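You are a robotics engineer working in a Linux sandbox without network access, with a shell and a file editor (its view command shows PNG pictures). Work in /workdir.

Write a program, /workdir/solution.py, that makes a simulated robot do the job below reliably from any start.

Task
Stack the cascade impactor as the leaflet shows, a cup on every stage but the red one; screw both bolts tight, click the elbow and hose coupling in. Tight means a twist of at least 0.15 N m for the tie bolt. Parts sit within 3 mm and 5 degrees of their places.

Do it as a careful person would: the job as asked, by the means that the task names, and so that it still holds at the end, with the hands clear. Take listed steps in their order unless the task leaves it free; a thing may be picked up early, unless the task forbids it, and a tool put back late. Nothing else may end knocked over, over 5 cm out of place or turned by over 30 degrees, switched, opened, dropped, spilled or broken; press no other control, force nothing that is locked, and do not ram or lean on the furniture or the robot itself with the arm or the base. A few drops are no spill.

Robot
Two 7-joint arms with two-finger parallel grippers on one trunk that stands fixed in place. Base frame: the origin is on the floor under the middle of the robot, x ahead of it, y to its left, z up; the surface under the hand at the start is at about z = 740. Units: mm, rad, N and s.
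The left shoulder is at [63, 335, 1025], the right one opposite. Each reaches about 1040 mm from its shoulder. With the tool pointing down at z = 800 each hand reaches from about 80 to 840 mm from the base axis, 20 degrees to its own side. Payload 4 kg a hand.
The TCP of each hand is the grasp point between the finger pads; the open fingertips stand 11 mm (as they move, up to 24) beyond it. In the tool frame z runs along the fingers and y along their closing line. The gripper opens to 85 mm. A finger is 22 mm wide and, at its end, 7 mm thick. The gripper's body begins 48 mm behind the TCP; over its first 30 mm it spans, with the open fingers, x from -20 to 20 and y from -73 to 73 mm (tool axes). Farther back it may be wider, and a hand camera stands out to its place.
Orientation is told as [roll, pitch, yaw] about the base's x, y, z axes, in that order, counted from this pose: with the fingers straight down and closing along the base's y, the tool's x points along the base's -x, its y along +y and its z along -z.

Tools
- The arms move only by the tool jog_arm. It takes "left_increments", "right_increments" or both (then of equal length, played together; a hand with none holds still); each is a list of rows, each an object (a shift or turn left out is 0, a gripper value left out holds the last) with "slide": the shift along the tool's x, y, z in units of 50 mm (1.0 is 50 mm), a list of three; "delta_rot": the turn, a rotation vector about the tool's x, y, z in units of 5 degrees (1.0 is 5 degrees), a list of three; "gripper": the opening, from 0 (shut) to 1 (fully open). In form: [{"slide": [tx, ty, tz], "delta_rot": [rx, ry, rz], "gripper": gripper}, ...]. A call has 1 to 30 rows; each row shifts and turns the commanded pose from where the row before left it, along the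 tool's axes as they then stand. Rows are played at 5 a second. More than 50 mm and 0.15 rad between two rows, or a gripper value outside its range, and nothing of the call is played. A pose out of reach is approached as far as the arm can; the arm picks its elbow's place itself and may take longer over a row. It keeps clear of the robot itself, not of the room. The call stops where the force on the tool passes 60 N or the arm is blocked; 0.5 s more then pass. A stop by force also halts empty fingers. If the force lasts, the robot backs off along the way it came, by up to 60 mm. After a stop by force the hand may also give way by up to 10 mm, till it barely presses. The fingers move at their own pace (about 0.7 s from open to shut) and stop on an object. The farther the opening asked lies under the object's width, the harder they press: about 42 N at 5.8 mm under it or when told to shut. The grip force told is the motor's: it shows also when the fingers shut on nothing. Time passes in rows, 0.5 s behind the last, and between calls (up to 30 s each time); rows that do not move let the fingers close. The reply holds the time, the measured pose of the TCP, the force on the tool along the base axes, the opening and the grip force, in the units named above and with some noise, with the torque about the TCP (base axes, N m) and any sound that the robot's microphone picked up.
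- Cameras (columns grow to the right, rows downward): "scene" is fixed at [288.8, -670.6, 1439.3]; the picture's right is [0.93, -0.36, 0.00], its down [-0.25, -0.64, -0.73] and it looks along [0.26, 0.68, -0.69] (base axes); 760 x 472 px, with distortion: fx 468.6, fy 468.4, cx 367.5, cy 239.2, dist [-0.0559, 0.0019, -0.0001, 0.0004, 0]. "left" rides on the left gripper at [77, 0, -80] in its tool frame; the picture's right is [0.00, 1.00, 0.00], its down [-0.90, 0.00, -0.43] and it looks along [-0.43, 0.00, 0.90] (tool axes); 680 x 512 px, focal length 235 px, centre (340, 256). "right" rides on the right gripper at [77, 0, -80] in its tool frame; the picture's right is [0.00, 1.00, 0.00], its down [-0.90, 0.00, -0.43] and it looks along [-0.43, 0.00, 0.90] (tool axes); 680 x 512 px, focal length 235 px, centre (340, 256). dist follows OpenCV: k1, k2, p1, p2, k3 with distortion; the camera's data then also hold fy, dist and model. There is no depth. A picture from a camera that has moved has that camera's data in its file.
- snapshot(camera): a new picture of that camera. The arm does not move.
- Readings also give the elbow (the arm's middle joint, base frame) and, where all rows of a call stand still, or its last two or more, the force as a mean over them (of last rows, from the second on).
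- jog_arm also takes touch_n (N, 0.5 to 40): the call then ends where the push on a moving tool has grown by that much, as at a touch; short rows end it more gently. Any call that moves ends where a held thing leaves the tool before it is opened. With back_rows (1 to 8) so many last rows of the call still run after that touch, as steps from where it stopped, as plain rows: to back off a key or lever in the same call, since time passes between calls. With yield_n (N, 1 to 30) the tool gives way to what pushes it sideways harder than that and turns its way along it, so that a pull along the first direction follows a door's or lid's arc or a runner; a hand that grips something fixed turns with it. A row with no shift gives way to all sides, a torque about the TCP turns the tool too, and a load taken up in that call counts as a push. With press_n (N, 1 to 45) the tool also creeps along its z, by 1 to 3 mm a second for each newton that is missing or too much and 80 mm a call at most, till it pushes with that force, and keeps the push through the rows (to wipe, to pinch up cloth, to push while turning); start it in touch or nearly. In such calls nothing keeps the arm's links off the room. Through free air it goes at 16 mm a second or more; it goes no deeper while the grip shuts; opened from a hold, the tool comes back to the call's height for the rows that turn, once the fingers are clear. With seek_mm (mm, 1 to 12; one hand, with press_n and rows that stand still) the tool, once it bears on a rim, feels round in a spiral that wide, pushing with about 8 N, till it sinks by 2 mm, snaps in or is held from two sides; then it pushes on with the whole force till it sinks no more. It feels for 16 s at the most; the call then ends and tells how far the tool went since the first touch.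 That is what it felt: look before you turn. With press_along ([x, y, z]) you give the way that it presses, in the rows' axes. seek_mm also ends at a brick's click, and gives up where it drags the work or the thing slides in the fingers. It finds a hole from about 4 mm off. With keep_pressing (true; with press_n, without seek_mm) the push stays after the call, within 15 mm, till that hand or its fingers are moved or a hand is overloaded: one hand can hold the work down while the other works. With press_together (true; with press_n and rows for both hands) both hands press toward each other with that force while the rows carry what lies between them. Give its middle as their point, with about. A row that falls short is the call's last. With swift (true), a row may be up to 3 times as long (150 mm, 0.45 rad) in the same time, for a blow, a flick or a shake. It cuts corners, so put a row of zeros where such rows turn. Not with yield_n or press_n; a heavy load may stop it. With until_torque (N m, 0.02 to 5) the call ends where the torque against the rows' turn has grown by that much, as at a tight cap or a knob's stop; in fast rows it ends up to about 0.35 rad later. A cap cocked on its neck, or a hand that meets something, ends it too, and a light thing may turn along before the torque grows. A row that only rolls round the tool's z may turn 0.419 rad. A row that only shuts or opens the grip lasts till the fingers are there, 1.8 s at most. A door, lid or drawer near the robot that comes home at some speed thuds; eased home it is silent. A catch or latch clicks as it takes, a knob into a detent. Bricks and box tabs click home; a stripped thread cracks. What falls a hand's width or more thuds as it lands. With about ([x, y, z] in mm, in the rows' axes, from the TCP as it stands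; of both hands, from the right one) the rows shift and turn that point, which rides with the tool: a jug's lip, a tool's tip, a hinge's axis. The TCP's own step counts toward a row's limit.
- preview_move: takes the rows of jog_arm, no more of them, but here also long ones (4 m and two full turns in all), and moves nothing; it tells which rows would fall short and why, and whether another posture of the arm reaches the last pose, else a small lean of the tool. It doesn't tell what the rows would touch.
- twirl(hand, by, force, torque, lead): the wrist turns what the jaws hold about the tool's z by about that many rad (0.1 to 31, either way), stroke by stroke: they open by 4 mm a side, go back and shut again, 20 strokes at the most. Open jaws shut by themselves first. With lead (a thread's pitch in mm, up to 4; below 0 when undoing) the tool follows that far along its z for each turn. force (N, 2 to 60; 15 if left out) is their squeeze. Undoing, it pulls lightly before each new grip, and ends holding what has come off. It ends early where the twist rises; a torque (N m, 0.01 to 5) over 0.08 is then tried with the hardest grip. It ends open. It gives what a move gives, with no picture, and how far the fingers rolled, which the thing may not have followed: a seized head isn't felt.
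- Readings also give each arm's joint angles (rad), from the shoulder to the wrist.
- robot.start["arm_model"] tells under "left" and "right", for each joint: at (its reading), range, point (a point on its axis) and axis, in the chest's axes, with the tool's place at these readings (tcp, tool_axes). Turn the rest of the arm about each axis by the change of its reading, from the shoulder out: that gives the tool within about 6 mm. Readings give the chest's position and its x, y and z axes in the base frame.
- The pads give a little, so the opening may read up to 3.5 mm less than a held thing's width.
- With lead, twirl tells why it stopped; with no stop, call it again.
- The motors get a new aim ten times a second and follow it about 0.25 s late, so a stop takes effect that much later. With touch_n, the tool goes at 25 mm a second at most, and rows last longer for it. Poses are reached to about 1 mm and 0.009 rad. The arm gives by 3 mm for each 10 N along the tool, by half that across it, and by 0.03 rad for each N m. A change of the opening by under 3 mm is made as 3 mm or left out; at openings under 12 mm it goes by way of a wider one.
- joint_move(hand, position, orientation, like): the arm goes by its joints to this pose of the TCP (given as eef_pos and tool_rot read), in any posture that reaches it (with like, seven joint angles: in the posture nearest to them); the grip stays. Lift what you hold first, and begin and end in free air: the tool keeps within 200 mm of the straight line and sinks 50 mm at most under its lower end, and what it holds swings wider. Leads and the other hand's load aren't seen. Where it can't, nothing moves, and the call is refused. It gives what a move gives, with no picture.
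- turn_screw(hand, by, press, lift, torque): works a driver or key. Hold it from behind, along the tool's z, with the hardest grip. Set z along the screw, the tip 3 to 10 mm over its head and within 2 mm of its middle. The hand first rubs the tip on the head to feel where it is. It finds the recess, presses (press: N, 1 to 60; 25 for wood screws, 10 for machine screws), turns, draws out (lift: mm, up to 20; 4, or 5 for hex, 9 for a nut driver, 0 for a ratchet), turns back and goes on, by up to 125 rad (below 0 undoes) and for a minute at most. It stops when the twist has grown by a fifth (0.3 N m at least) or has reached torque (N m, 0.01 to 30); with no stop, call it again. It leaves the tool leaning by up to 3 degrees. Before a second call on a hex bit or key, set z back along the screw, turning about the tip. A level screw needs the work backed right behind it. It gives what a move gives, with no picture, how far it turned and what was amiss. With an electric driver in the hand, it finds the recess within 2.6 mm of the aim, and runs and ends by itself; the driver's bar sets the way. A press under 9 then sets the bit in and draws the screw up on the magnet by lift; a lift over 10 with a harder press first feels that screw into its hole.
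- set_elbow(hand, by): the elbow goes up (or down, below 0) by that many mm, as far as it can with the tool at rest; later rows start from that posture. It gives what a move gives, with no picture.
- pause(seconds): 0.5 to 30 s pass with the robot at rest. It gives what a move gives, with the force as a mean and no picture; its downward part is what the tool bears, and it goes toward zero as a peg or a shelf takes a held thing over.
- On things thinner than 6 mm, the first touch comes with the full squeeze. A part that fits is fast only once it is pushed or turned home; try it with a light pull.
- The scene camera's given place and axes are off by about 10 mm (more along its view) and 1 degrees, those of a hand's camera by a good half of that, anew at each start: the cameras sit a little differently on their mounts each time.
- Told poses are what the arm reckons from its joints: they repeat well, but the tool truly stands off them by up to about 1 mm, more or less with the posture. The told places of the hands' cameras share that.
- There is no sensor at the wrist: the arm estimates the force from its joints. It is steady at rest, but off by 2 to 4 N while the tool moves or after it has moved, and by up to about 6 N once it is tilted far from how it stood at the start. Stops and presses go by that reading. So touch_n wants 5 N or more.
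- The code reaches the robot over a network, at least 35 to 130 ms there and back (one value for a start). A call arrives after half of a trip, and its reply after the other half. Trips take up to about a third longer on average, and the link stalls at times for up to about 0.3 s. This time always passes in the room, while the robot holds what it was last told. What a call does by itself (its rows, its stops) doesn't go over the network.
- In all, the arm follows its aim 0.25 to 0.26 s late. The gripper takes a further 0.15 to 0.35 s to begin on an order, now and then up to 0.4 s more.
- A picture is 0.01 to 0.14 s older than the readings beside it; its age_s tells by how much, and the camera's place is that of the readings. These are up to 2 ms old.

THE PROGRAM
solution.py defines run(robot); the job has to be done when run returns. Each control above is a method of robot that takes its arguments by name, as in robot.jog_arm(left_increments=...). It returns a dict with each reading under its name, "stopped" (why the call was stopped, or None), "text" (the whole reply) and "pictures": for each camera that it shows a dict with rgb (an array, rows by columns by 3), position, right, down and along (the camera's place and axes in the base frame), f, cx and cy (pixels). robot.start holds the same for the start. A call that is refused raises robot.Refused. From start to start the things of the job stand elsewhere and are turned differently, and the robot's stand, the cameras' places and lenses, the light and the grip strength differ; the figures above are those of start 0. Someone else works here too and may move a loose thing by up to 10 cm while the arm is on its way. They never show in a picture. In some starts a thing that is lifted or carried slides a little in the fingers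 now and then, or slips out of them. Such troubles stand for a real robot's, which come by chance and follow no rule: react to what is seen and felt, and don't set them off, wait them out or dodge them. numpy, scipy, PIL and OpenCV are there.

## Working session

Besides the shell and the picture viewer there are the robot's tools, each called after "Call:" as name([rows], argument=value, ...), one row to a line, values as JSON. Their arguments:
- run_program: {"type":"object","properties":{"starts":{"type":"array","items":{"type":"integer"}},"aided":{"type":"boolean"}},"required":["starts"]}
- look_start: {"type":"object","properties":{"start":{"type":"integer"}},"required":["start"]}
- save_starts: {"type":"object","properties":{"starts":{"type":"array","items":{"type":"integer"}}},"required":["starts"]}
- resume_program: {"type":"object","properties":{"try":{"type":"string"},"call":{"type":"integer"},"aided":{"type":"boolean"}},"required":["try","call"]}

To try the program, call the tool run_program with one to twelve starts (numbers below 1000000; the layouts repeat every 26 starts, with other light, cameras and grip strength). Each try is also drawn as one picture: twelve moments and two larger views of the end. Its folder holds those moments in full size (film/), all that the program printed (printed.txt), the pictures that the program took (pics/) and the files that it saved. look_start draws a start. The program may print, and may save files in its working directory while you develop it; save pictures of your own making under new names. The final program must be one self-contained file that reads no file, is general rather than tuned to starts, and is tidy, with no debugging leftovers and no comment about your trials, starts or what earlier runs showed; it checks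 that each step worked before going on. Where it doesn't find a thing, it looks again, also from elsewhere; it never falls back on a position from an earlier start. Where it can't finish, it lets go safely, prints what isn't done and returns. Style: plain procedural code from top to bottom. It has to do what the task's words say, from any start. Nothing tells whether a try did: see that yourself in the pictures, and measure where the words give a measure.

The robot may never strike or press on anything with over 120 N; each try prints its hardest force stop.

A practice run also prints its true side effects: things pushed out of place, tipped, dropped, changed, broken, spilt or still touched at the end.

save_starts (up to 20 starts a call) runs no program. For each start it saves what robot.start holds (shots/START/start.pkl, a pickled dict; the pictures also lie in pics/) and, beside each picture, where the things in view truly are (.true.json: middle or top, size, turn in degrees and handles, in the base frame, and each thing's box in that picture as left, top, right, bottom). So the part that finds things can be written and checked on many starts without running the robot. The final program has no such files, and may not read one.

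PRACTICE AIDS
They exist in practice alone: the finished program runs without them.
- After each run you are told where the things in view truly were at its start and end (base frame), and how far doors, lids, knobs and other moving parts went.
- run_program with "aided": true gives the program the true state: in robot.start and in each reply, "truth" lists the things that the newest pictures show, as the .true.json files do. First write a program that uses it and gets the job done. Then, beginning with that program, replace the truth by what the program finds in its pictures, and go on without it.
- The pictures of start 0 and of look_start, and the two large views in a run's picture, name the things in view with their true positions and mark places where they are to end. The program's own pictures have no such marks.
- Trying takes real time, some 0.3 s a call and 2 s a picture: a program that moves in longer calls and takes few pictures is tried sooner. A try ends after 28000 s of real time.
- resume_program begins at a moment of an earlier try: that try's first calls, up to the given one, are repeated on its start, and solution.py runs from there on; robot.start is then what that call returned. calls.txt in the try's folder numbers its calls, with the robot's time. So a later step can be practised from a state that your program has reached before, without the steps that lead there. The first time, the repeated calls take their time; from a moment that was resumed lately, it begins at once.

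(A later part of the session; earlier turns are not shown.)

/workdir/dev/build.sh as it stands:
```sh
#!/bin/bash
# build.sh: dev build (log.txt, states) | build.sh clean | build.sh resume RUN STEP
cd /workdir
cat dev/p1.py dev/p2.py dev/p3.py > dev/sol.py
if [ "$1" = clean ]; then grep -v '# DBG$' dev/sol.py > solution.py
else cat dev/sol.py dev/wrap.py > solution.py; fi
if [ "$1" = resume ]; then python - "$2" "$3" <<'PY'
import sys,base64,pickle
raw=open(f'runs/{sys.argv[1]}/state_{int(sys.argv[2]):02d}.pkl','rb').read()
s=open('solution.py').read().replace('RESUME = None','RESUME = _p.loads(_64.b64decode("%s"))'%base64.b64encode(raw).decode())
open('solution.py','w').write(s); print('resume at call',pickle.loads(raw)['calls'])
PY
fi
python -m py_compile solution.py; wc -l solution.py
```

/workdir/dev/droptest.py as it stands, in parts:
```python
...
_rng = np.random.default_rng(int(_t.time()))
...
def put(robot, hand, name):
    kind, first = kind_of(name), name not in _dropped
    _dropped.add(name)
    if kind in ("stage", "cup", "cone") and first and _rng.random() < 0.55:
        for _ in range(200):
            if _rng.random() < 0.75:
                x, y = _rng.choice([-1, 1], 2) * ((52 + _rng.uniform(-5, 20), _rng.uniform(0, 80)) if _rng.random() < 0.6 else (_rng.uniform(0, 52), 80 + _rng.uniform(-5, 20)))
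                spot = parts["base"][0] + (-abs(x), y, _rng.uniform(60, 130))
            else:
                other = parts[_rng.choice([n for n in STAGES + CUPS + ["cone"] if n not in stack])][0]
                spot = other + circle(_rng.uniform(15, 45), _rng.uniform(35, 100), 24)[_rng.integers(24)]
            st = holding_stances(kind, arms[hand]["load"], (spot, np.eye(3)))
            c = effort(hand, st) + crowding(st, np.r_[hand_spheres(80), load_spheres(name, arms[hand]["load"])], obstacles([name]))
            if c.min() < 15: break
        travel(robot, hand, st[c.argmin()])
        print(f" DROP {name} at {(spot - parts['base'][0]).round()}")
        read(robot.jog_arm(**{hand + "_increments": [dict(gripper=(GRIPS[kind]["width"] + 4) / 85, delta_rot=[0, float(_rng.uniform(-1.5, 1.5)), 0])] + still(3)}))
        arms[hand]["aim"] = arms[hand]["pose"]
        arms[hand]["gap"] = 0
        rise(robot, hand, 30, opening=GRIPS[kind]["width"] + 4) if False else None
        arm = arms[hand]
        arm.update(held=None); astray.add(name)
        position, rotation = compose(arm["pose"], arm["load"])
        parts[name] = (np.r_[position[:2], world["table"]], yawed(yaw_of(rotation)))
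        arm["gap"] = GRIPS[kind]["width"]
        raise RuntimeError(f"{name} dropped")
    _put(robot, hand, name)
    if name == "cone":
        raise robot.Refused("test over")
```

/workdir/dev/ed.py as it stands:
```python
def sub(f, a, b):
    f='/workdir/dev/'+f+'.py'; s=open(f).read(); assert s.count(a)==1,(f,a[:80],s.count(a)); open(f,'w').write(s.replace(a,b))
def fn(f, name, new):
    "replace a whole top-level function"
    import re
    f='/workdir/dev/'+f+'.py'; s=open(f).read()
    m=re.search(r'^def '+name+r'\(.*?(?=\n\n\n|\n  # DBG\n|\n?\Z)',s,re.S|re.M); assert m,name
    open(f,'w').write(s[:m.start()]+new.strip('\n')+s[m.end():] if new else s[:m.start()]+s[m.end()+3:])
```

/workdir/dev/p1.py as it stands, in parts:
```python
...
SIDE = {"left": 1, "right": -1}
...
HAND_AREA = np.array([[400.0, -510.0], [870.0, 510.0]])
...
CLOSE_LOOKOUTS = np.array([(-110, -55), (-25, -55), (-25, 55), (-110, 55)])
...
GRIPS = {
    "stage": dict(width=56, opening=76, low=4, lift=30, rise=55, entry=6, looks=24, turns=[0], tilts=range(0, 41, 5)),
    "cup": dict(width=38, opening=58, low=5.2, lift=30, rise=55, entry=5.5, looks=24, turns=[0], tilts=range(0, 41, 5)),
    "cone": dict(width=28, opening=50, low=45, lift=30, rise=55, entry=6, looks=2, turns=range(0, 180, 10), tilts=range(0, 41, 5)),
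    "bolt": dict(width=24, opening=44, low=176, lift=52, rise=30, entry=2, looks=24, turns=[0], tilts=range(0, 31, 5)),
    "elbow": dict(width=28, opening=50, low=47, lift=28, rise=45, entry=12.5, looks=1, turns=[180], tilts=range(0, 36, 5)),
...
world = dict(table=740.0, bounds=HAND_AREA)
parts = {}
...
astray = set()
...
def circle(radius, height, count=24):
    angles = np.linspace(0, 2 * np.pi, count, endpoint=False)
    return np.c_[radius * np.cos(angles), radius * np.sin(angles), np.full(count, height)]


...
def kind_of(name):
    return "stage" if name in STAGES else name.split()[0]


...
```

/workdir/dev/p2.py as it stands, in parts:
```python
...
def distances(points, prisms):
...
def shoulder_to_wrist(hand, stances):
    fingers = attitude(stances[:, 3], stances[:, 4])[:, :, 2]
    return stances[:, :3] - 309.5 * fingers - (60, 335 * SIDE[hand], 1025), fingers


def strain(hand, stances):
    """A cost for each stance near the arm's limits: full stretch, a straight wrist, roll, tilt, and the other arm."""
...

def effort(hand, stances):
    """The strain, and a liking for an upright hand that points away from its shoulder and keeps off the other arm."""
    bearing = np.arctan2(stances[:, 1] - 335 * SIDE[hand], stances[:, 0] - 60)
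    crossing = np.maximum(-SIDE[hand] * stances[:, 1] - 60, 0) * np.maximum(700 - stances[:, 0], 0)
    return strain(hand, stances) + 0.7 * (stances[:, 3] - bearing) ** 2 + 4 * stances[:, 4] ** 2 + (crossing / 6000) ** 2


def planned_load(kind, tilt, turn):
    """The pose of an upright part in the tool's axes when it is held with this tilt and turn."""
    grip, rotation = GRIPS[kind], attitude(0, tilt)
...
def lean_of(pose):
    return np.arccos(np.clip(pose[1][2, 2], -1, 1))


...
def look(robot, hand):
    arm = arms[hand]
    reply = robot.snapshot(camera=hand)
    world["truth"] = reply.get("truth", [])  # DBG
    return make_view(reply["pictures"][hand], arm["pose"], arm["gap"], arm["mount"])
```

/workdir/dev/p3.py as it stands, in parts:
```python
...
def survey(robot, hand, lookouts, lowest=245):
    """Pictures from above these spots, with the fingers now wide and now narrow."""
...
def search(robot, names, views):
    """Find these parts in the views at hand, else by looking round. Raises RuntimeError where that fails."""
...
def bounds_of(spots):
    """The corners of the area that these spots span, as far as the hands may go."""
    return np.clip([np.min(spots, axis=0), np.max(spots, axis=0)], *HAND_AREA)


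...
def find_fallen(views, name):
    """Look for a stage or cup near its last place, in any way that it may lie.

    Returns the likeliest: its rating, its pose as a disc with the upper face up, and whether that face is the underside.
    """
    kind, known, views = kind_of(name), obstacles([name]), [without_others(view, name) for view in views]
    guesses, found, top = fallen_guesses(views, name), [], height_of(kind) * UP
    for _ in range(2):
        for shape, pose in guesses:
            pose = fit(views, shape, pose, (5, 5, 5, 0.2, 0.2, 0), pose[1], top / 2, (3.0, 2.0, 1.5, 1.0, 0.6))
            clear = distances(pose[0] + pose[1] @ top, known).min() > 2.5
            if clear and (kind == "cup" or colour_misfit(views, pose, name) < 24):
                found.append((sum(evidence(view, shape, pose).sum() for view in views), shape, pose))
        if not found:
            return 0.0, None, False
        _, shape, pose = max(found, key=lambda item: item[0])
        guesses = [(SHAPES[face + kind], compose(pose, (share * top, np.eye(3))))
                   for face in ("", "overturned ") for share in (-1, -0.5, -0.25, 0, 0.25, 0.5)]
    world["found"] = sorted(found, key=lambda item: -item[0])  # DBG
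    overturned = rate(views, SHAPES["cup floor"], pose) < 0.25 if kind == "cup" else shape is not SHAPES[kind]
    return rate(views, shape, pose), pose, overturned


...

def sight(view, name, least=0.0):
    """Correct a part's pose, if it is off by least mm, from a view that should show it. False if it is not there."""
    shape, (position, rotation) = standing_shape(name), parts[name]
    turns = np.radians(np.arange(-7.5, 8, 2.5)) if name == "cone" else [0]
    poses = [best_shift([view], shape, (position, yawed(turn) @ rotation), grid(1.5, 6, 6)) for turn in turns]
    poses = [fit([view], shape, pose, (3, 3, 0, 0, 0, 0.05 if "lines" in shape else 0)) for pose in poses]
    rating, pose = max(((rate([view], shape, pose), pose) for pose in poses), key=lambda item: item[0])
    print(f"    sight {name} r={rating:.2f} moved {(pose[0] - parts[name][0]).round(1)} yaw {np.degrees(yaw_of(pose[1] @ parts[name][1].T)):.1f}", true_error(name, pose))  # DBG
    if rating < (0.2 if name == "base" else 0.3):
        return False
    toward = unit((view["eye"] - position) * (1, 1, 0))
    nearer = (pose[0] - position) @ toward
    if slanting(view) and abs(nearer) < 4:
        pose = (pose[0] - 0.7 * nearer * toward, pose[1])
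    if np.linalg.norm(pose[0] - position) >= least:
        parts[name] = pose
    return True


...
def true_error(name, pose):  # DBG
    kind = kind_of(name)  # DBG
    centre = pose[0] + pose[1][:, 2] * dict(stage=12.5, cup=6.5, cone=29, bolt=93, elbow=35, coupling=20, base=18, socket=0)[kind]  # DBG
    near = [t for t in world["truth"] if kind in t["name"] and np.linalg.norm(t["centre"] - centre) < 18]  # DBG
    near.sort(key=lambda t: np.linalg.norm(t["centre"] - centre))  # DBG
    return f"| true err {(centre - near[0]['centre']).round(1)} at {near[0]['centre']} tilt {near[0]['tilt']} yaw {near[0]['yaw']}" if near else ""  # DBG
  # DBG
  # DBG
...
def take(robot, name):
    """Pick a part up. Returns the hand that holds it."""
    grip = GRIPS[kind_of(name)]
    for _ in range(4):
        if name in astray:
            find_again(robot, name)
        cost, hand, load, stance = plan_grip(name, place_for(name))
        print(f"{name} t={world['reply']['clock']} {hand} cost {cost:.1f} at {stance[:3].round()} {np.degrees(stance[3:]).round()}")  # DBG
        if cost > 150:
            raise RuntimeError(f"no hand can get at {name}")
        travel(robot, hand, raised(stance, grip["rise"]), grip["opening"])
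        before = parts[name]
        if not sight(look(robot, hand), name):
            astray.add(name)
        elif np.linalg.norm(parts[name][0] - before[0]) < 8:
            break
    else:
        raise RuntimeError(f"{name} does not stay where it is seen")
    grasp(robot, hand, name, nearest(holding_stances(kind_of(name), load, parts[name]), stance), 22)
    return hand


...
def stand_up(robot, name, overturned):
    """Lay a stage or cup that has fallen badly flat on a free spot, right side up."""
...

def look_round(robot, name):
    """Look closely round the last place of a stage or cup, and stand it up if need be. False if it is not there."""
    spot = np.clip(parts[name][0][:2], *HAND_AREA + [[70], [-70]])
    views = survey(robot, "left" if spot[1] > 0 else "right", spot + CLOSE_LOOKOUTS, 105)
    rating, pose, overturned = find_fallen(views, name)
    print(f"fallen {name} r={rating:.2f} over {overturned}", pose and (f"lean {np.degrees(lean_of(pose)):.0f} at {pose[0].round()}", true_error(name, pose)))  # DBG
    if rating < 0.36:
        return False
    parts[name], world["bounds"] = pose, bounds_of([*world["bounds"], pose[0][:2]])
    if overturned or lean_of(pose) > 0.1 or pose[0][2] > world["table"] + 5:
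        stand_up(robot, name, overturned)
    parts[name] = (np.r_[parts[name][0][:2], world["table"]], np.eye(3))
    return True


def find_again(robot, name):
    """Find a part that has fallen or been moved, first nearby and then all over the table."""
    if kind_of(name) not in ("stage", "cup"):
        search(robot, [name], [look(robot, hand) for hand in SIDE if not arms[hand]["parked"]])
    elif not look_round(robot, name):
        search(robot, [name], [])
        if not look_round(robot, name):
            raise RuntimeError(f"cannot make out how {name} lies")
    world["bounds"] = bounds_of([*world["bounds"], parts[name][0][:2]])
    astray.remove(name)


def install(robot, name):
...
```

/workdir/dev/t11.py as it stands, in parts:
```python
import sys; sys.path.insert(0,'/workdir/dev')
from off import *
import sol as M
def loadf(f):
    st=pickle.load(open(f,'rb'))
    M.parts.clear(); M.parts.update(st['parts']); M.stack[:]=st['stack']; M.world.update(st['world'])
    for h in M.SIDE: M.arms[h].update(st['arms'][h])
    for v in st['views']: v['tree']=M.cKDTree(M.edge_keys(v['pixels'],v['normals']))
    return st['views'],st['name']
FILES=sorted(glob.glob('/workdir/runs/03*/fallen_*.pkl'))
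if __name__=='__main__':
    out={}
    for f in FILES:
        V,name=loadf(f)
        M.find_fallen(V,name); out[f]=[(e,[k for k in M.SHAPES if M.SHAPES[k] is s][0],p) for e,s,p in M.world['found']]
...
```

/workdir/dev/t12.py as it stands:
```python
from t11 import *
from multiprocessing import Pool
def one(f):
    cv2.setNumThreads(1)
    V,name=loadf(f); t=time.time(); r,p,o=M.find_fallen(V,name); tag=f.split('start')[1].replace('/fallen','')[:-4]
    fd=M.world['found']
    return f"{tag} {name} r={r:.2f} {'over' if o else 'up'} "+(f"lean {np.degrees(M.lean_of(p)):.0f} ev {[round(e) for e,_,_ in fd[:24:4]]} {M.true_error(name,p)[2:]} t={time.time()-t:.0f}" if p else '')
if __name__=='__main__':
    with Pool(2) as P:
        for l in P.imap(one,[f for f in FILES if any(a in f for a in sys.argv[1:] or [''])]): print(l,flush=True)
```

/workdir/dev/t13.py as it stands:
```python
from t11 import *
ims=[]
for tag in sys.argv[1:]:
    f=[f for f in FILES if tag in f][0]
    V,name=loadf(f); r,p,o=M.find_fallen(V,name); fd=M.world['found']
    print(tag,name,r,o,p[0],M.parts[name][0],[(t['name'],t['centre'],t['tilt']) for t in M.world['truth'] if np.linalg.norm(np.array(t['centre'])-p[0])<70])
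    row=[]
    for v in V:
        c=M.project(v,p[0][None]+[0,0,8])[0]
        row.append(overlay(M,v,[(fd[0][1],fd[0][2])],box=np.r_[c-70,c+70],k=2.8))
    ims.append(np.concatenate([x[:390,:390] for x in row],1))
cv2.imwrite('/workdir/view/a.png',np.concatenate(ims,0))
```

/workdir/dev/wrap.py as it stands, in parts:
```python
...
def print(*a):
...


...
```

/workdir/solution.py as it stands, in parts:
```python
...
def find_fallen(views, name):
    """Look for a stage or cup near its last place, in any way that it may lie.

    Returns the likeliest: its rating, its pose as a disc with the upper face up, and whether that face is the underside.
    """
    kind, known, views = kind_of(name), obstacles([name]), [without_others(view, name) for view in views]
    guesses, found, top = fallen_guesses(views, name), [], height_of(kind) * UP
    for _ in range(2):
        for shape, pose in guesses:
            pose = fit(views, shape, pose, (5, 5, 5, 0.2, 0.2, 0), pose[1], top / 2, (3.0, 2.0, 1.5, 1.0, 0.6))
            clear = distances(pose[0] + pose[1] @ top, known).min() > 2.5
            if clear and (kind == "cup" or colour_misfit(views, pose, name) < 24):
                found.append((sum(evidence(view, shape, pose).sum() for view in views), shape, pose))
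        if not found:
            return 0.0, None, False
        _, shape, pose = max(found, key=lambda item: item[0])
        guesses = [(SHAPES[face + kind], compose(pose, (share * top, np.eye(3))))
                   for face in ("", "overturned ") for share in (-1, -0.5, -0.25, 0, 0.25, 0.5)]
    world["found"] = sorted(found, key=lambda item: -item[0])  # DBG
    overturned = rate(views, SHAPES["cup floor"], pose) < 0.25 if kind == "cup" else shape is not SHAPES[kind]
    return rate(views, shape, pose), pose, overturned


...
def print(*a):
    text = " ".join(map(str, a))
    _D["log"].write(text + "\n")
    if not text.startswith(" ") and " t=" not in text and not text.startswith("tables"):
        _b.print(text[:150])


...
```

```bash
cd /workdir; grep -E "sight (cup .|coupling|black|cone) r=0\.(1|2|3[0-5])" runs/02[1-9]*/log.txt runs/03*/log.txt | sed 's/runs.//; s/.log.txt: *//' | cut -c1-150 | awk '{k=$1 $2 $3 $4; if (c[k]++<2) print}'
```

```text
021_start31sight coupling r=0.21 moved [ 2.  -2.6  0. ] yaw -0.0 
021_start31sight coupling r=0.24 moved [ 2.1 -1.5  0. ] yaw -0.0 
021_start31sight coupling r=0.25 moved [-1.5 -2.8  0. ] yaw -0.0 
021_start31sight coupling r=0.23 moved [-1.3 -3.   0. ] yaw -0.0 
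021_start31sight coupling r=0.24 moved [-1.3 -3.2  0. ] yaw -0.0 
021_start36sight cup 5 r=0.21 moved [ 5.5 -6.5  0. ] yaw 0.0 
021_start36sight cup 5 r=0.19 moved [-5.1 -0.2  0. ] yaw 0.0 
021_start36sight cup 5 r=0.27 moved [-0.2  0.4  0. ] yaw 0.0 | true err [-0.2 -0.1 -9.2] at [585.0, -68.0, 755.0] tilt 34 yaw -95.0
021_start36sight cup 5 r=0.28 moved [0.7 1.1 0. ] yaw 0.0 | true err [ 0.1  0.6 -9.2] at [585.0, -68.0, 755.0] tilt 34 yaw -95.0
021_start36sight cup 5 r=0.30 moved [-0.4  1.   0. ] yaw 0.0 | true err [-0.5  0.3 -9.2] at [585.0, -68.0, 755.0] tilt 34 yaw -95.0
021_start36sight cup 5 r=0.29 moved [0.6 1.  0. ] yaw 0.0 | true err [ 0.4  0.4 -9.2] at [585.0, -68.0, 755.0] tilt 34 yaw -95.0
021_start36sight cup 5 r=0.27 moved [0.6 0.8 0. ] yaw 0.0 | true err [ 0.3  0.6 -9.2] at [585.0, -68.0, 755.0] tilt 34 yaw -95.0
021_start36sight cup 5 r=0.29 moved [0.3 1.  0. ] yaw 0.0 | true err [-0.1  0.6 -9.2] at [585.0, -68.0, 755.0] tilt 34 yaw -95.0
021_start36sight cup 5 r=0.28 moved [0.6 0.7 0. ] yaw 0.0 | true err [ 0.1  0.4 -9.2] at [585.0, -68.0, 755.0] tilt 34 yaw -95.0
021_start36sight cup 5 r=0.32 moved [0.3 1.2 0. ] yaw 0.0 | true err [-0.2  0.7 -9.2] at [585.0, -68.0, 755.0] tilt 34 yaw -95.0
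028_start17sight black r=0.35 moved [0.4 0.6 0. ] yaw -0.0 | true err [-0.3 -0.5 -0.9] at [701.0, -70.0, 783.0] tilt 0 yaw -140.0
028_start18sight black r=0.31 moved [-0.5  0.9  0. ] yaw -0.0 | true err [-1.3  1.8 -0.6] at [701.0, -70.0, 783.0] tilt 0 yaw -39.0
029_start13sight cone r=0.13 moved [6.  5.2 0. ] yaw 4.5 
029_start22sight cone r=0.11 moved [6.1 3.  0. ] yaw 8.0 
029_start23sight cone r=0.14 moved [7.5 5.9 0. ] yaw 5.2 
029_start23sight cone r=0.15 moved [7.9 5.3 0. ] yaw 4.6 
032_start28sight cup 5 r=0.32 moved [-0.7 -0.1  0. ] yaw 0.0 
032_start28sight cup 5 r=0.32 moved [ 1.1 -0.3  0. ] yaw 0.0 | true err [ 0.3 -0.3 -1.6] at [652.0, 29.0, 835.0] tilt 180 yaw -91.0
```

```bash
cd /workdir/dev; cat > /tmp/e.py <<'EOF'
from ed import *
sub('p3','def sight(view, name, least=0.0):','def sight(view, name, least=0.0, faintest=0.25):')
sub('p3','if rating < (0.2 if name == "base" else 0.3):','if rating < faintest:')
sub('p3','''    grip = GRIPS[kind_of(name)]
    for _ in range(4):
        if name in astray:
            find_again(robot, name)
''','''    grip, confirmed = GRIPS[kind_of(name)], False
    for _ in range(4):
        if name in astray:
            confirmed = find_again(robot, name) < 4
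''')
sub('p3','''        if not sight(look(robot, hand), name):
            astray.add(name)
''','''        if not sight(look(robot, hand), name, faintest=0.2 if confirmed else 0.35):
            astray.add(name)
''')
fn('p3','look_round','''
def look_round(robot, name):
    """Look closely round the last place of a stage or cup, until it is seen to stand well. False if it is not there."""
    for _ in range(4):
        spot = np.clip(parts[name][0][:2], *HAND_AREA + [[70], [-70]])
        views = survey(robot, "left" if spot[1] > 0 else "right", spot + CLOSE_LOOKOUTS, 105)
        rating, pose, overturned = find_fallen(views, name)
        print(f"fallen {name} r={rating:.2f} over {overturned}", pose and (f"lean {np.degrees(lean_of(pose)):.0f} at {pose[0].round()}", true_error(name, pose)))  # DBG
        if rating < 0.36:
            return False
        parts[name], world["bounds"] = pose, bounds_of([*world["bounds"], pose[0][:2]])
        if not overturned and lean_of(pose) < 0.1 and pose[0][2] < world["table"] + 5:
            parts[name] = (np.r_[pose[0][:2], world["table"]], np.eye(3))
            return True
        stand_up(robot, name, overturned)
    raise RuntimeError(f"{name} does not come to stand upright")
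''')
sub('p3','''    """Find a part that has fallen or been moved, first nearby and then all over the table."""
''','''    """Find a part that has fallen or been moved, first nearby and then all over the table. Returns how far it went."""
    before = parts[name][0]
''')
sub('p3','''    astray.remove(name)
''','''    astray.remove(name)
    return np.linalg.norm(parts[name][0] - before)
''')
EOF
python - < /tmp/e.py; cd ..; dev/build.sh; cd dev;  OMP_NUM_THREADS=1 python t13.py $(ls ../runs/032_start28/fallen_* | sed -n '3,6p' | sed 's/.*start//; s/.pkl//' | head -0) 28/$(basename $(grep -B8 "fallen cup 5 r=0.40\|stand up cup 5" ../runs/032_start28/log.txt | grep -o "\[[0-9]*\] pic" | tail -1 | tr -d '[]pic ' | sed 's/^/fallen_/'))
```

```text
1599 solution.py
28/fallen_177 cup 5 0.4006816825012726 True [534.90497568 109.01769398 756.91711365] [522.94368963 124.63488131 738.91187622] [('green jet stage', [547.0, 94.0, 753.0], 0), ('collection cup', [527.0, 125.0, 759.0], 90)]
```

View /workdir/view/a.png

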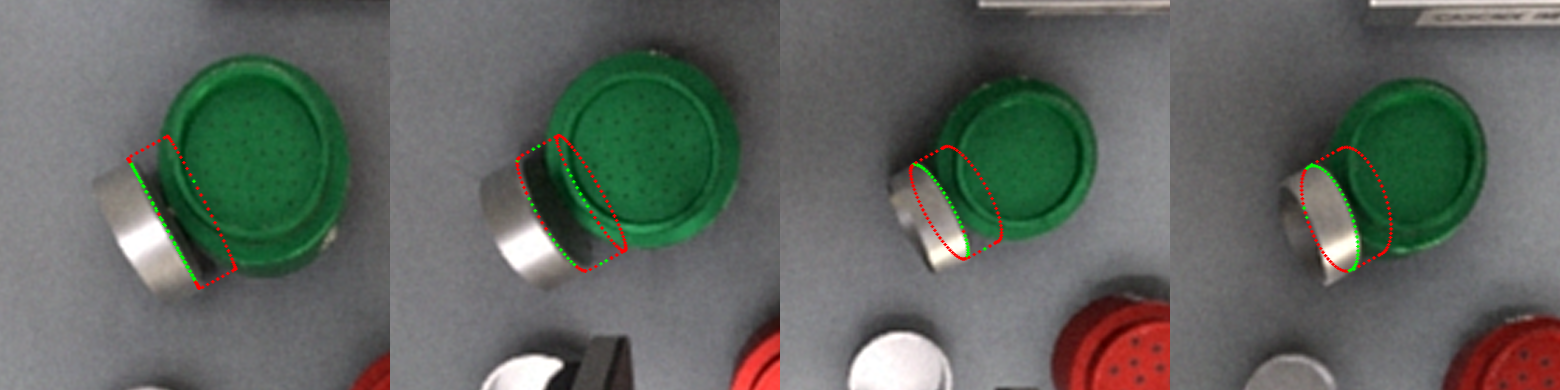

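```bash
cd /workdir/dev; python - <<'EOF'
from ed import *
sub('p3','for share in (-1, -0.5, -0.25, 0, 0.25, 0.5)]','for share in (-1, -0.5, -0.25, 0, 0.25, 0.5, 1)]')
sub('droptest','if kind in ("stage", "cup", "cone") and first and _rng.random() < 0.55:','if kind in ("stage", "cup") and first and _rng.random() < 0.45:')
sub('droptest','''    if name == "cone":
        raise robot.Refused("test over")
''','')
sub('wrap','''" t=" not in text and not text.startswith("tables")''','''" t=" not in text and not text.startswith(("tables", "fallen")) and "dropped" not in text''')
EOF
cd ..; dev/build.sh; cd dev; OMP_NUM_THREADS=1 python t12.py 28/fallen_177; cd ..; cat dev/droptest.py >> solution.py; python -m py_compile solution.py
```

```text
1599 solution.py
28_177 cup 5 r=0.46 over lean 90 ev [99, 8, 3, -19, -31, -73] true err [-0.4 -0.9 -0.8] at [527.0, 125.0, 759.0] tilt 90 yaw 27.0 t=8
```

Call:
run_program(starts=[53,56,57,58,60,61], aided=true)

```text
start 53: the program ran to its end; ended at 1613 s after 562 calls; force stops 0; side effects: none; picture: runs/034_start53/film.png
truly, at the start (base frame, mm): black filter stage middle [606.0, 68.0, 753.0], turned -27.0 degrees; collection cup middle [480.0, -408.0, 746.0], turned -15.0 degrees; purple jet stage middle [621.0, 312.0, 753.0], turned -161.0 degrees; collection cup middle [460.0, -237.0, 746.0], turned -168.0 degrees; blue jet stage middle [709.0, 287.0, 753.0], turned 4.0 degrees; collection cup middle [581.0, -388.0, 746.0], turned -22.0 degrees; green jet stage middle [489.0, 150.0, 753.0], turned -114.0 degrees; collection cup middle [472.0, 5.0, 746.0], turned -72.0 degrees; yellow jet stage middle [742.0, 154.0, 753.0], turned 172.0 degrees; collection cup middle [566.0, -277.0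, 746.0], turned -41.0 degrees; orange jet stage middle [524.0, -143.0, 753.0], turned 88.0 degrees; collection cup middle [863.0, -337.0, 746.0], turned 12.0 degrees; red jet stage middle [608.0, 177.0, 753.0], turned -63.0 degrees; inlet cone middle [765.0, -107.0, 769.0], turned 76.0 degrees; tie bolt middle [668.0, -217.0, 838.0], turned -85.0 degrees; tie bolt middle [674.0, -277.0, 838.0], turned -85.0 degrees
truly, at the end (base frame, mm): black filter stage middle [650.0, -70.0, 782.0], turned -39.0 degrees; purple jet stage middle [650.0, -70.0, 802.0], turned 140.0 degrees; blue jet stage middle [650.0, -69.0, 821.0], turned -37.0 degrees; green jet stage middle [650.0, -70.0, 840.0], turned -111.0 degrees; yellow jet stage middle [649.0, -70.0, 859.0], turned 174.0 degrees; orange jet stage middle [650.0, -69.0, 878.0], turned 118.0 degrees; red jet stage middle [650.0, -70.0, 897.0], turned -137.0 degrees; tie bolt middle [650.0, -24.0, 855.0], turned -105.0 degrees; throat elbow middle [638.0, -69.0, 984.0], turned -90.0 degrees; parts holder middle [675.0, -302.0, 762.0], turned -85.0 degrees
black slipped out of the fingers; trying again
yellow slipped out of the fingers; trying again
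The impactor is assembled.
clock 1613.1 real 3349 cpu 189

start 56: the program ran to its end; ended at 1525 s after 539 calls; force stops 0; side effects: none; picture: runs/034_start56/film.png
truly, at the start (base frame, mm): black filter stage middle [567.0, 383.0, 753.0], turned -142.0 degrees; collection cup middle [721.0, -479.0, 746.0], turned 73.0 degrees; purple jet stage middle [663.0, 108.0, 753.0], turned -178.0 degrees; collection cup middle [557.0, -68.0, 746.0], turned 36.0 degrees; blue jet stage middle [598.0, 277.0, 753.0], turned -117.0 degrees; collection cup middle [538.0, -174.0, 746.0], turned 127.0 degrees; green jet stage middle [840.0, -184.0, 753.0], turned -75.0 degrees; collection cup middle [819.0, -416.0, 746.0], turned -121.0 degrees; yellow jet stage middle [809.0, 138.0, 753.0], turned -21.0 degrees; collection cup middle [562.0, -464.0, 746.0], turned -148.0 degrees; orange jet stage middle [550.0, 137.0, 753.0], turned -141.0 degrees; collection cup middle [531.0, -241.0, 746.0], turned -99.0 degrees; red jet stage middle [701.0, 215.0, 753.0], turned -91.0 degrees; inlet cone middle [823.0, 305.0, 769.0], turned 132.0 degrees; tie bolt middle [677.0, -237.0, 838.0], turned -75.0 degrees; tie bolt middle [693.0, -295.0, 838.0], turned -75.0 degrees
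truly, at the end (base frame, mm): black filter stage middle [700.0, -70.0, 782.0], turned 84.0 degrees; purple jet stage middle [701.0, -70.0, 802.0], turned -124.0 degrees; blue jet stage middle [701.0, -71.0, 821.0], turned 168.0 degrees; green jet stage middle [701.0, -71.0, 840.0], turned -60.0 degrees; yellow jet stage middle [701.0, -71.0, 859.0], turned -37.0 degrees; orange jet stage middle [700.0, -70.0, 878.0], turned 72.0 degrees; red jet stage middle [700.0, -70.0, 897.0], turned -76.0 degrees; inlet cone middle [700.0, -70.0, 932.0], turned 90.0 degrees; tie bolt middle [700.0, -24.0, 855.0], turned -13.0 degrees; tie bolt middle [700.0, -116.0, 855.0], turned -40.0 degrees; throat elbow middle [688.0, -70.0, 984.0], turned -90.0 degrees; hose coupling middle [663.0, -134.0, 777.0], turned -84.0 degrees; parts holder middle [700.0, -319.0, 762.0], turned -75.0 degrees
cup 2 slipped out of the fingers; trying again
purple did not go into its place; trying again
the fingers did not close on cup 1; trying again
cup 4 slipped out of the fingers; trying again
bolt 2 slipped out of the fingers; trying again
The impactor is assembled.
clock 1525.4 real 2982 cpu 159

start 57: the program ran to its end; ended at 2761 s after 1605 calls; force stops 0; side effects: none; picture: runs/034_start57/film.png
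truly, at the start (base frame, mm): black filter stage middle [463.0, 143.0, 753.0], turned 140.0 degrees; collection cup middle [472.0, -331.0, 746.0], turned -98.0 degrees; purple jet stage middle [513.0, 4.0, 753.0], turned -96.0 degrees; collection cup middle [518.0, -132.0, 746.0], turned 29.0 degrees; blue jet stage middle [594.0, 295.0, 753.0], turned -24.0 degrees; collection cup middle [442.0, -66.0, 746.0], turned 111.0 degrees; green jet stage middle [519.0, -227.0, 753.0], turned 125.0 degrees; collection cup middle [634.0, -317.0, 746.0], turned -149.0 degrees; yellow jet stage middle [619.0, 99.0, 753.0], turned -72.0 degrees; collection cup middle [821.0, -159.0, 746.0], turned -75.0 degrees; orange jet stage middle [484.0, 348.0, 753.0], turned 132.0 degrees; collection cup middle [548.0, -371.0, 746.0], turned 126.0 degrees; red jet stage middle [633.0, 204.0, 753.0], turned -163.0 degrees; inlet cone middle [758.0, 189.0, 769.0], turned -44.0 degrees; tie bolt middle [718.0, -244.0, 838.0], turned -82.0 degrees; tie bolt middle [727.0, -304.0, 838.0], turned -82.0 degrees
truly, at the end (base frame, mm): 
black does not come to stand upright; trying again
black slipped out of the fingers; trying again
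black slipped out of the fingers; trying again
black does not come to stand upright; trying again
black slipped out of the fingers; trying again
black does not come to stand upright; trying again
black does not come to stand upright; trying again
Stopped: black could not be put in its place. Not done: black, cup, purple, cup, blue, cup, green, cup, yellow, cup, orange, cup, red, cone, bolt 1, b
clock 2760.8 real 4880 cpu 314

start 58: the program ran to its end; ended at 1680 s after 619 calls; force stops 0; side effects: none; picture: runs/034_start58/film.png
truly, at the start (base frame, mm): black filter stage middle [607.0, 251.0, 753.0], turned 86.0 degrees; collection cup middle [819.0, -396.0, 746.0], turned 106.0 degrees; purple jet stage middle [457.0, -54.0, 753.0], turned 88.0 degrees; collection cup middle [535.0, -253.0, 746.0], turned 7.0 degrees; blue jet stage middle [564.0, 404.0, 753.0], turned 157.0 degrees; collection cup middle [584.0, -387.0, 746.0], turned 39.0 degrees; green jet stage middle [545.0, -178.0, 753.0], turned 154.0 degrees; collection cup middle [501.0, 51.0, 746.0], turned 41.0 degrees; yellow jet stage middle [780.0, -88.0, 753.0], turned 96.0 degrees; collection cup middle [446.0, -230.0, 746.0], turned -154.0 degrees; orange jet stage middle [474.0, 212.0, 753.0], turned 106.0 degrees; collection cup middle [529.0, -32.0, 746.0], turned 91.0 degrees; red jet stage middle [778.0, 268.0, 753.0], turned 137.0 degrees; inlet cone middle [726.0, 111.0, 769.0], turned 87.0 degrees; tie bolt middle [680.0, -235.0, 838.0], turned -87.0 degrees; tie bolt middle [682.0, -295.0, 838.0], turned -87.0 degrees
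truly, at the end (base frame, mm): black filter stage middle [650.0, -71.0, 782.0], turned 10.0 degrees; purple jet stage middle [651.0, -71.0, 802.0], turned 143.0 degrees; blue jet stage middle [652.0, -71.0, 821.0], turned 171.0 degrees; green jet stage middle [652.0, -71.0, 840.0], turned 169.0 degrees; yellow jet stage middle [651.0, -71.0, 859.0], turned 55.0 degrees; orange jet stage middle [651.0, -71.0, 878.0], turned 167.0 degrees; red jet stage middle [650.0, -70.0, 897.0], turned -6.0 degrees; inlet cone middle [650.0, -70.0, 932.0], turned 90.0 degrees; tie bolt middle [650.0, -24.0, 855.0], turned -105.0 degrees; tie bolt middle [650.0, -116.0, 855.0], turned -58.0 degrees; throat elbow middle [638.0, -70.0, 984.0], turned -90.0 degrees; hose coupling middle [613.0, -135.0, 777.0], turned 111.0 degrees; parts holder middle [683.0, -320.0, 762.0], turned -87.0 degrees
cup 6 slipped out of the fingers; trying again
The impactor is assembled.
clock 1679.5 real 3277 cpu 185

start 60: the program ran to its end; ended at 1414 s after 484 calls; force stops 0; side effects: none; picture: runs/034_start60/film.png
truly, at the start (base frame, mm): black filter stage middle [741.0, 194.0, 753.0], turned 116.0 degrees; collection cup middle [475.0, 1.0, 746.0], turned -33.0 degrees; purple jet stage middle [473.0, 420.0, 753.0], turned 47.0 degrees; collection cup middle [765.0, -78.0, 746.0], turned -44.0 degrees; blue jet stage middle [599.0, 268.0, 753.0], turned -95.0 degrees; collection cup middle [624.0, -111.0, 746.0], turned -150.0 degrees; green jet stage middle [585.0, 189.0, 753.0], turned -101.0 degrees; collection cup middle [503.0, -405.0, 746.0], turned -136.0 degrees; yellow jet stage middle [532.0, 100.0, 753.0], turned 162.0 degrees; collection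 cup middle [792.0, -207.0, 746.0], turned -21.0 degrees; orange jet stage middle [711.0, 452.0, 753.0], turned -177.0 degrees; collection cup middle [594.0, -324.0, 746.0], turned 71.0 degrees; red jet stage middle [609.0, 363.0, 753.0], turned -96.0 degrees; inlet cone middle [783.0, 21.0, 769.0], turned -22.0 degrees; tie bolt middle [685.0, -183.0, 838.0], turned -90.0 degrees; tie bolt middle [685.0, -243.0, 838.0], turned -90.0 degrees
truly, at the end (base frame, mm): black filter stage middle [651.0, 30.0, 782.0], turned 55.0 degrees; purple jet stage middle [651.0, 29.0, 802.0], turned -13.0 degrees; blue jet stage middle [651.0, 29.0, 821.0], turned -171.0 degrees; green jet stage middle [651.0, 29.0, 840.0], turned -132.0 degrees; yellow jet stage middle [650.0, 29.0, 859.0], turned 158.0 degrees; orange jet stage middle [651.0, 30.0, 878.0], turned 138.0 degrees; red jet stage middle [650.0, 30.0, 897.0], turned -126.0 degrees; inlet cone middle [650.0, 30.0, 932.0], turned -90.0 degrees; tie bolt middle [650.0, 76.0, 855.0], turned -105.0 degrees; tie bolt middle [650.0, -16.0, 855.0], turned -75.0 degrees; throat elbow middle [638.0, 30.0, 984.0], turned -90.0 degrees; hose coupling middle [613.0, -34.0, 777.0], turned -111.0 degrees; parts holder middle [685.0, -268.0, 762.0], turned -90.0 degrees; basket tube middle [650.0, -500.0, 787.0], turned -90.0 degrees; top plate middle [520.0, -590.0, 753.0], turned -78.0 degrees
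the fingers did not close on cup 2; trying again
The impactor is assembled.
clock 1413.9 real 2939 cpu 130

start 61: the program ran to its end; ended at 2001 s after 790 calls; force stops 0; side effects: none; picture: runs/034_start61/film.png
truly, at the start (base frame, mm): black filter stage middle [647.0, 290.0, 753.0], turned -77.0 degrees; collection cup middle [738.0, -308.0, 746.0], turned -52.0 degrees; purple jet stage middle [746.0, 367.0, 753.0], turned 18.0 degrees; collection cup middle [621.0, -393.0, 746.0], turned 95.0 degrees; blue jet stage middle [491.0, 478.0, 753.0], turned -18.0 degrees; collection cup middle [532.0, -105.0, 746.0], turned 89.0 degrees; green jet stage middle [784.0, 58.0, 753.0], turned -117.0 degrees; collection cup middle [463.0, -209.0, 746.0], turned -73.0 degrees; yellow jet stage middle [605.0, 171.0, 753.0], turned -128.0 degrees; collection cup middle [545.0, -30.0, 746.0], turned -149.0 degrees; orange jet stage middle [634.0, 472.0, 753.0], turned 170.0 degrees; collection cup middle [531.0, -274.0, 746.0], turned 38.0 degrees; red jet stage middle [766.0, 211.0, 753.0], turned -168.0 degrees; inlet cone middle [484.0, 104.0, 769.0], turned 20.0 degrees; tie bolt middle [635.0, -118.0, 838.0], turned -87.0 degrees; tie bolt middle [638.0, -178.0, 838.0], turned -87.0 degrees
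truly, at the end (base frame, mm): black filter stage middle [651.0, 30.0, 782.0], turned -85.0 degrees; purple jet stage middle [651.0, 29.0, 802.0], turned -37.0 degrees; blue jet stage middle [651.0, 29.0, 821.0], turned -63.0 degrees; green jet stage middle [651.0, 29.0, 840.0], turned 41.0 degrees; yellow jet stage middle [651.0, 29.0, 859.0], turned -42.0 degrees; orange jet stage middle [650.0, 29.0, 878.0], turned 126.0 degrees; red jet stage middle [650.0, 30.0, 897.0], turned -167.0 degrees; inlet cone middle [650.0, 30.0, 932.0], turned 90.0 degrees; tie bolt middle [650.0, 76.0, 855.0], turned -75.0 degrees; tie bolt middle [650.0, -16.0, 855.0], turned -75.0 degrees; throat elbow middle [638.0, 30.0, 984.0], turned -90.0 degrees; hose coupling middle [613.0, -34.0, 777.0], turned -114.0 degrees; parts holder middle [639.0, -203.0, 762.0], turned -87.0 degrees; basket tube middle [650.0, -500.0, 787.0], turned -90.0 degrees; top plate middle [520.0, -590.0, 753.0], turned -78.0 degrees
cup 1 slipped out of the fingers; trying again
cup 5 slipped out of the fingers; trying again
cup 5 slipped out of the fingers; trying again
cup 4 slipped out of the fingers; trying again
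red slipped out of the fingers; trying again
The impactor is assembled.
clock 2001.2 real 4223 cpu 258
```

```bash
cd /workdir; grep "^fallen\|^stand\|DROP\|trying" runs/034_start57/log.txt | cut -c1-170 | head -24; for s in 53 56 58 60 61; do echo == $s; grep "^fallen\|elbow out" runs/034_start$s/log.txt | sed 's/fallen //; s/over //; s/true err//; s/yaw.*//; s/at \[[^]]*\]//g; s/[(),|'"'"']//g; s/  */ /g' | cut -c1-70 | paste -sd';' | cut -c1-1300; done
```

```text
 DROP black at [-28.  86.  89.]
black dropped; trying again
fallen black r=0.52 over False ('lean 27 at [624.  17. 751.]', '| true err [ 0.2 -0.3 -1.1] at [624.0, 23.0, 763.0] tilt 27 yaw -150.0')
stand up black False t=105.0 left cost 2.5 at [624.  27. 775.] [-89.  12.] tilt -15 room 1.8 [553. 128. 740.] -15
fallen black r=0.51 over True ('lean 2 at [554. 127. 733.]', '| true err [ 0.7 -0.7 -7.6] at [553.0, 128.0, 753.0] tilt 0 yaw -71.0')
stand up black True t=153.0 left cost 0.2 at [553. 127. 757.] [-14.   2.] tilt 0 room 5.1 [473. 128. 740.] 45
fallen black r=0.53 over True ('lean 2 at [473. 127. 738.]', '| true err [-0.  -0.5 -1.1] at [473.0, 128.0, 752.0] tilt 180 yaw -79.0')
stand up black True t=277.7 left cost 0.0 at [473. 128. 762.] [-31.   2.] tilt 0 room 4.3 [473. 128. 740.] 45
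fallen black r=0.56 over True ('lean 2 at [473. 128. 732.]', '| true err [-0.1 -0.2 -8.3] at [473.0, 128.0, 753.0] tilt 0 yaw -102.0')
stand up black True t=398.8 left cost 0.0 at [473. 128. 756.] [-30.   2.] tilt 0 room 4.4 [473. 128. 740.] 45
black does not come to stand upright; trying again
fallen black r=0.53 over True ('lean 2 at [474. 127. 739.]', '| true err [ 0.   0.1 -0.9] at [473.0, 127.0, 752.0] tilt 180 yaw -80.0')
stand up black True t=523.1 left cost 0.0 at [473. 127. 763.] [-15.   2.] tilt 0 room 4.3 [473. 128. 740.] 45
black slipped out of the fingers; trying again
fallen black r=0.52 over True ('lean 2 at [451.  90. 739.]', '| true err [-0.3 -0.2 -0.8] at [451.0, 91.0, 752.0] tilt 180 yaw -25.0')
stand up black True t=627.1 left cost 0.1 at [450.  91. 763.] [-45.   1.] tilt 0 room 4.6 [453. 128. 740.] 45
fallen black r=0.54 over True ('lean 3 at [454. 126. 732.]', '| true err [-0.1 -0.6 -8.1] at [454.0, 127.0, 753.0] tilt 0 yaw -169.0')
stand up black True t=749.5 left cost 0.0 at [454. 126. 757.] [-30.  -3.] tilt -5 room 4.3 [453. 128. 740.] 45
black slipped out of the fingers; trying again
fallen black r=0.56 over True ('lean 2 at [461. 128. 732.]', '| true err [ 0.  -0.2 -8.1] at [461.0, 128.0, 753.0] tilt 0 yaw -101.0')
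stand up black True t=815.2 left cost 0.0 at [461. 128. 757.] [-30.  -3.] tilt -5 room 4.3 [453. 128. 740.] 45
fallen black r=0.52 over True ('lean 3 at [454. 127. 739.]', '| true err [ 0.5  0.2 -0.6] at [453.0, 127.0, 752.0] tilt 180 yaw -60.0')
stand up black True t=934.6 left cost 0.0 at [454. 127. 764.] [-30.  -2.] tilt -5 room 4.2 [453. 128. 740.] 45
fallen black r=0.52 over True ('lean 2 at [454. 127. 733.]', '| true err [ 0.9 -0.8 -8. ] at [453.0, 128.0, 753.0] tilt 0 yaw -105.0')
== 53
black r=0.47 False lean 2 [ 0.5 0.8 -0.5] tilt 0 ;black r=0.51 False lean 2 [-0.6 -0.3 -0.8] tilt 0 ;cup 3 r=0.54 False lean 63 [ 0.7 -0.1 0.3] tilt 63 ;cup 3 r=0.66 False lean 1 [ 0.7 -0.3 0.6] tilt 0 ;blue r=0.67 False lean 22 [0.3 0.1 0.6] tilt 20 ;blue r=0.60 False lean 1 [ 0.2 0.6 -0.7] tilt 0 ;green r=0.66 False lean 29 [ 0.3 -0. 0.3] tilt 28 ;green r=0.70 False lean 1 [ 0.3 0. -0.2] tilt 0 ;yellow r=0.63 False lean 1 [ 0.5 0.5 -0.8] tilt 0 ;red r=0.60 False lean 21 [-0.2 -0.1 0.2] tilt 20 ;red r=0.59 False lean 1 [ 0.5 -0.1 -0.6] tilt 0 
== 56
cup 2 r=0.54 False lean 1 [-0.1 -1.3 0.2] tilt 0 ;cup 2 r=0.60 False lean 29 [-0.2 -0.9 -0.3] tilt 30 ;cup 2 r=0.52 False lean 1 [0.2 0.1 0.7] tilt 0 ;purple r=0.58 False lean 29 [ 0.1 -0.8 0. ] tilt 28 ;purple r=0.60 False lean 1 [-0.3 0.2 -0.5] tilt 0 ;cup 1 r=0.51 False lean 2 [-0.5 -0.7 -0.1] tilt 0 ;cup 1 r=0.49 False lean 1 [ 0.2 -0. 0.5] tilt 0 ;orange r=0.59 False lean 18 [-0.1 -0. -0.5] tilt 19 ;orange r=0.61 False lean 3 [ 0.4 -0. -0.7] tilt 0 ;cup 4 r=0.51 False lean 1 [ 0.2 -0.6 0.1] tilt 0 
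== 58
purple r=0.62 False lean 42 [-0.5 0.4 0.7] tilt 41 ;purple r=0.66 False lean 2 [ 0.3 -0. -0.4] tilt 0 ;cup 3 r=0.60 False lean 1 [0.2 0. 0.6] tilt 0 ;cup 3 r=0.57 False lean 1 [ 0.3 -0.2 1. ] tilt 0 ;cup 2 r=0.64 True lean 1 [-0.1 -0.8 -1. ] tilt 180 ; elbow out [83.1 330.1 1445.1] [359.0 -501.9 1266.0]; elbow out [83.1 330.1 1445.1] [372.1 -523.1 1231.9]; elbow out [83.1 330.1 1445.1] [374.0 -517.9 1232.9]; elbow out [83.1 330.1 1445.1] [382.0 -498.1 1236.9]; elbow out [83.1 330.1 1445.1] [385.0 -498.9 1232.1]; elbow out [83.1 330.1 1445.1] [383.9 -499.0 1231.9]; elbow out [83.1 330.1 1445.1] [374.1 -490.1 1254.8];cup 2 r=0.59 False lean 1 [ 0.8 -0.4 0.3] tilt 0 ;yellow r=0.68 False lean 20 [ 0.4 -0.2 0.3] tilt 19 ;yellow r=0.68 False lean 2 [ 0.1 -1.1 -0.7] tilt 0 ;cup 6 r=0.57 False lean 33 [ 0.5 -0.7 0.3] tilt 33 ;cup 6 r=0.56 False lean 29 [0.5 0.4 0.8] tilt 29 ;cup 6 r=0.58 False lean 1 [ 0.3 -0.4 0.7] tilt 0 ;red r=0.71 False lean 2 [-0.6 -0.9 -0.4] tilt 0 
== 60
 elbow out [190.1 541.1 1364.9] [293.1 -282.1 1372.1];cup 6 r=0.62 False lean 30 [ 0.5 0.5 -0.7] tilt 31 ;cup 6 r=0.53 False lean 1 [ 0.3 -0.1 0.2] tilt 0 ;cup 4 r=0.56 False lean 1 [-0.1 0.1 0.5] tilt 0 ;cup 3 r=0.70 False lean 32 [-0.3 0.7 0.2] tilt 33 ;cup 3 r=0.55 False lean 1 [-0. 0.5 0.5] tilt 0 ;yellow r=0.64 False lean 2 [ 0.5 -0. -0.4] tilt 0 ;cup 2 r=0.56 False lean 1 [ 0.4 0. -0.1] tilt 0 ; elbow out [82.9 333.9 1444.9] [309.9 -493.9 1321.0]; elbow out [82.9 333.9 1444.9] [309.9 -493.9 1321.0]
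== 61
black r=0.50 False lean 29 [ 0.1 1. -0.5] tilt 30 ;black r=0.46 False lean 4 [-0.2 0.3 -1.3] tilt 0 ;purple r=0.57 True lean 1 [-0.1 0.3 -0.8] tilt 180 ; elbow out [371.9 522.0 1231.9] [82.0 -332.0 1445.1]; elbow out [373.0 516.2 1236.1] [82.0 -332.0 1445.1]; elbow out [380.1 528.0 1212.0] [82.0 -332.0 1445.1]; elbow out [388.9 508.0 1217.0] [82.0 -332.0 1445.1]; elbow out [390.9 509.0 1212.0] [82.0 -332.0 1445.1]; elbow out [390.9 508.9 1213.1] [82.0 -332.0 1445.1]; elbow out [381.1 504.0 1234.1] [82.0 -332.0 1445.1]; elbow out [371.1 492.0 1257.0] [82.0 -332.0 1445.1]; elbow out [380.9 515.9 1224.1] [82.0 -332.0 1445.1];purple r=0.60 False lean 1 [-0.6 0.3 -0.3] tilt 0 ;cup 1 r=0.50 False lean 1 [0.2 0.6 0.4] tilt 0 ;cup 1 r=0.50 False lean 1 [0.4 0.4 0.6] tilt 0 ;cup 5 r=0.61 False lean 34 [ 0.1 0.1 -0.3] tilt 35 ;cup 5 r=0.52 False lean 1 [0.3 0.4 0.7] tilt 0 ;cup 5 r=0.61 False lean 31 [0.3 0.7 0.2] tilt 32 ;cup 5 r=0.53 False lean 1 [0.3 0.4 1. ] tilt 0 ;green r=0.58 True lean 2 [0.3 0.8 0.2] tilt 180 ; elbow out [370.0 543.1 1214.0] [84.2 -335.1 1445.1]; elbow out [376.0 507.1 1238.7] [84.2 -335.1 1445.1]; elbow out [396.2 491.0 1221.0] [83.0 -335.0 1445.1]; elbow out [395.9 490.9 1220.2] [84.0 -335.2 1445.0]; elbow out [398.0 493.0 1215.1] [84.0 -335.2 1445.0]; elbow out 
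```

```bash
cd /workdir/dev; python - <<'EOF'
from ed import *
sub('p3','''            clear = distances(pose[0] + pose[1] @ top, known).min() > 2.5
''','''            lowest = min((circle(radius, bottom) @ pose[1][2]).min() for _, _, radius, bottom, _ in shape["rods"])
            clear = distances(pose[0] + pose[1] @ top, known).min() > 2.5 and pose[0][2] + lowest > world["table"] - 4
''')
fn('p2','effort','''
def effort(hand, stances):
    """The strain, and a liking for an upright hand that points away from its shoulder and is not far to either side."""
    bearing = np.arctan2(stances[:, 1] - 335 * SIDE[hand], stances[:, 0] - 60)
    crossing = np.maximum(-SIDE[hand] * stances[:, 1] - 60, 0) * np.maximum(700 - stances[:, 0], 0)
    outward = np.maximum(SIDE[hand] * shoulder_to_wrist(hand, stances)[0][:, 1] - 110, 0)
    return strain(hand, stances) + 0.7 * (stances[:, 3] - bearing) ** 2 + 4 * stances[:, 4] ** 2 \\
        + (crossing / 6000) ** 2 + (outward / 25) ** 2
''')
EOF
cd ..; dev/build.sh; cd dev; ls ../runs/03*/fallen_*.pkl | wc -l; cat > t16.py <<'EOF'
from t11 import *
from multiprocessing import Pool
import re
def one(f):
    cv2.setNumThreads(1)
    V,name=loadf(f); r,p,o=M.find_fallen(V,name); tag=f.split('runs/')[1].replace('/fallen','').replace('start','')[:-4]
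    if not p: return f"{tag} {name} none"
    te=M.true_error(name,p); m=re.search(r'err \[(.*?)\].*tilt (\d+)',te)
    lean=np.degrees(M.lean_of(p)); tilt=180-lean if o else lean
    bad=r<0.42 or (m and (np.abs(np.array(m.group(1).split(),float)).max()>2.6 or abs(tilt-float(m.group(2)))>6))
    return f"{tag} {name} r={r:.2f} tilt {tilt:.0f} {te}" if bad else '' if m else '?'
if __name__=='__main__':
    F=[f for f in FILES if any(a in f for a in sys.argv[1:] or [''])]
    F=[f for f in F if '034_start57' not in f]+[f for f in F if '034_start57' in f][:7]
    with Pool(2) as P: R=P.map(one,F,1)
    print(len(R),R.count(''),R.count('?')); print('\n'.join(x for x in R if len(x)>1))
EOF
time OMP_NUM_THREADS=1 timeout 570 python t16.py 034_
```

```text
1602 solution.py
162
65 64 0
034_57_1096 black r=0.47 tilt 6 | true err [ 0.   0.2 -2.2] at [453.0, 128.0, 753.0] tilt 0 yaw -79.0
real	3m44.317s
user	7m15.886s
sys	0m1.343s
```

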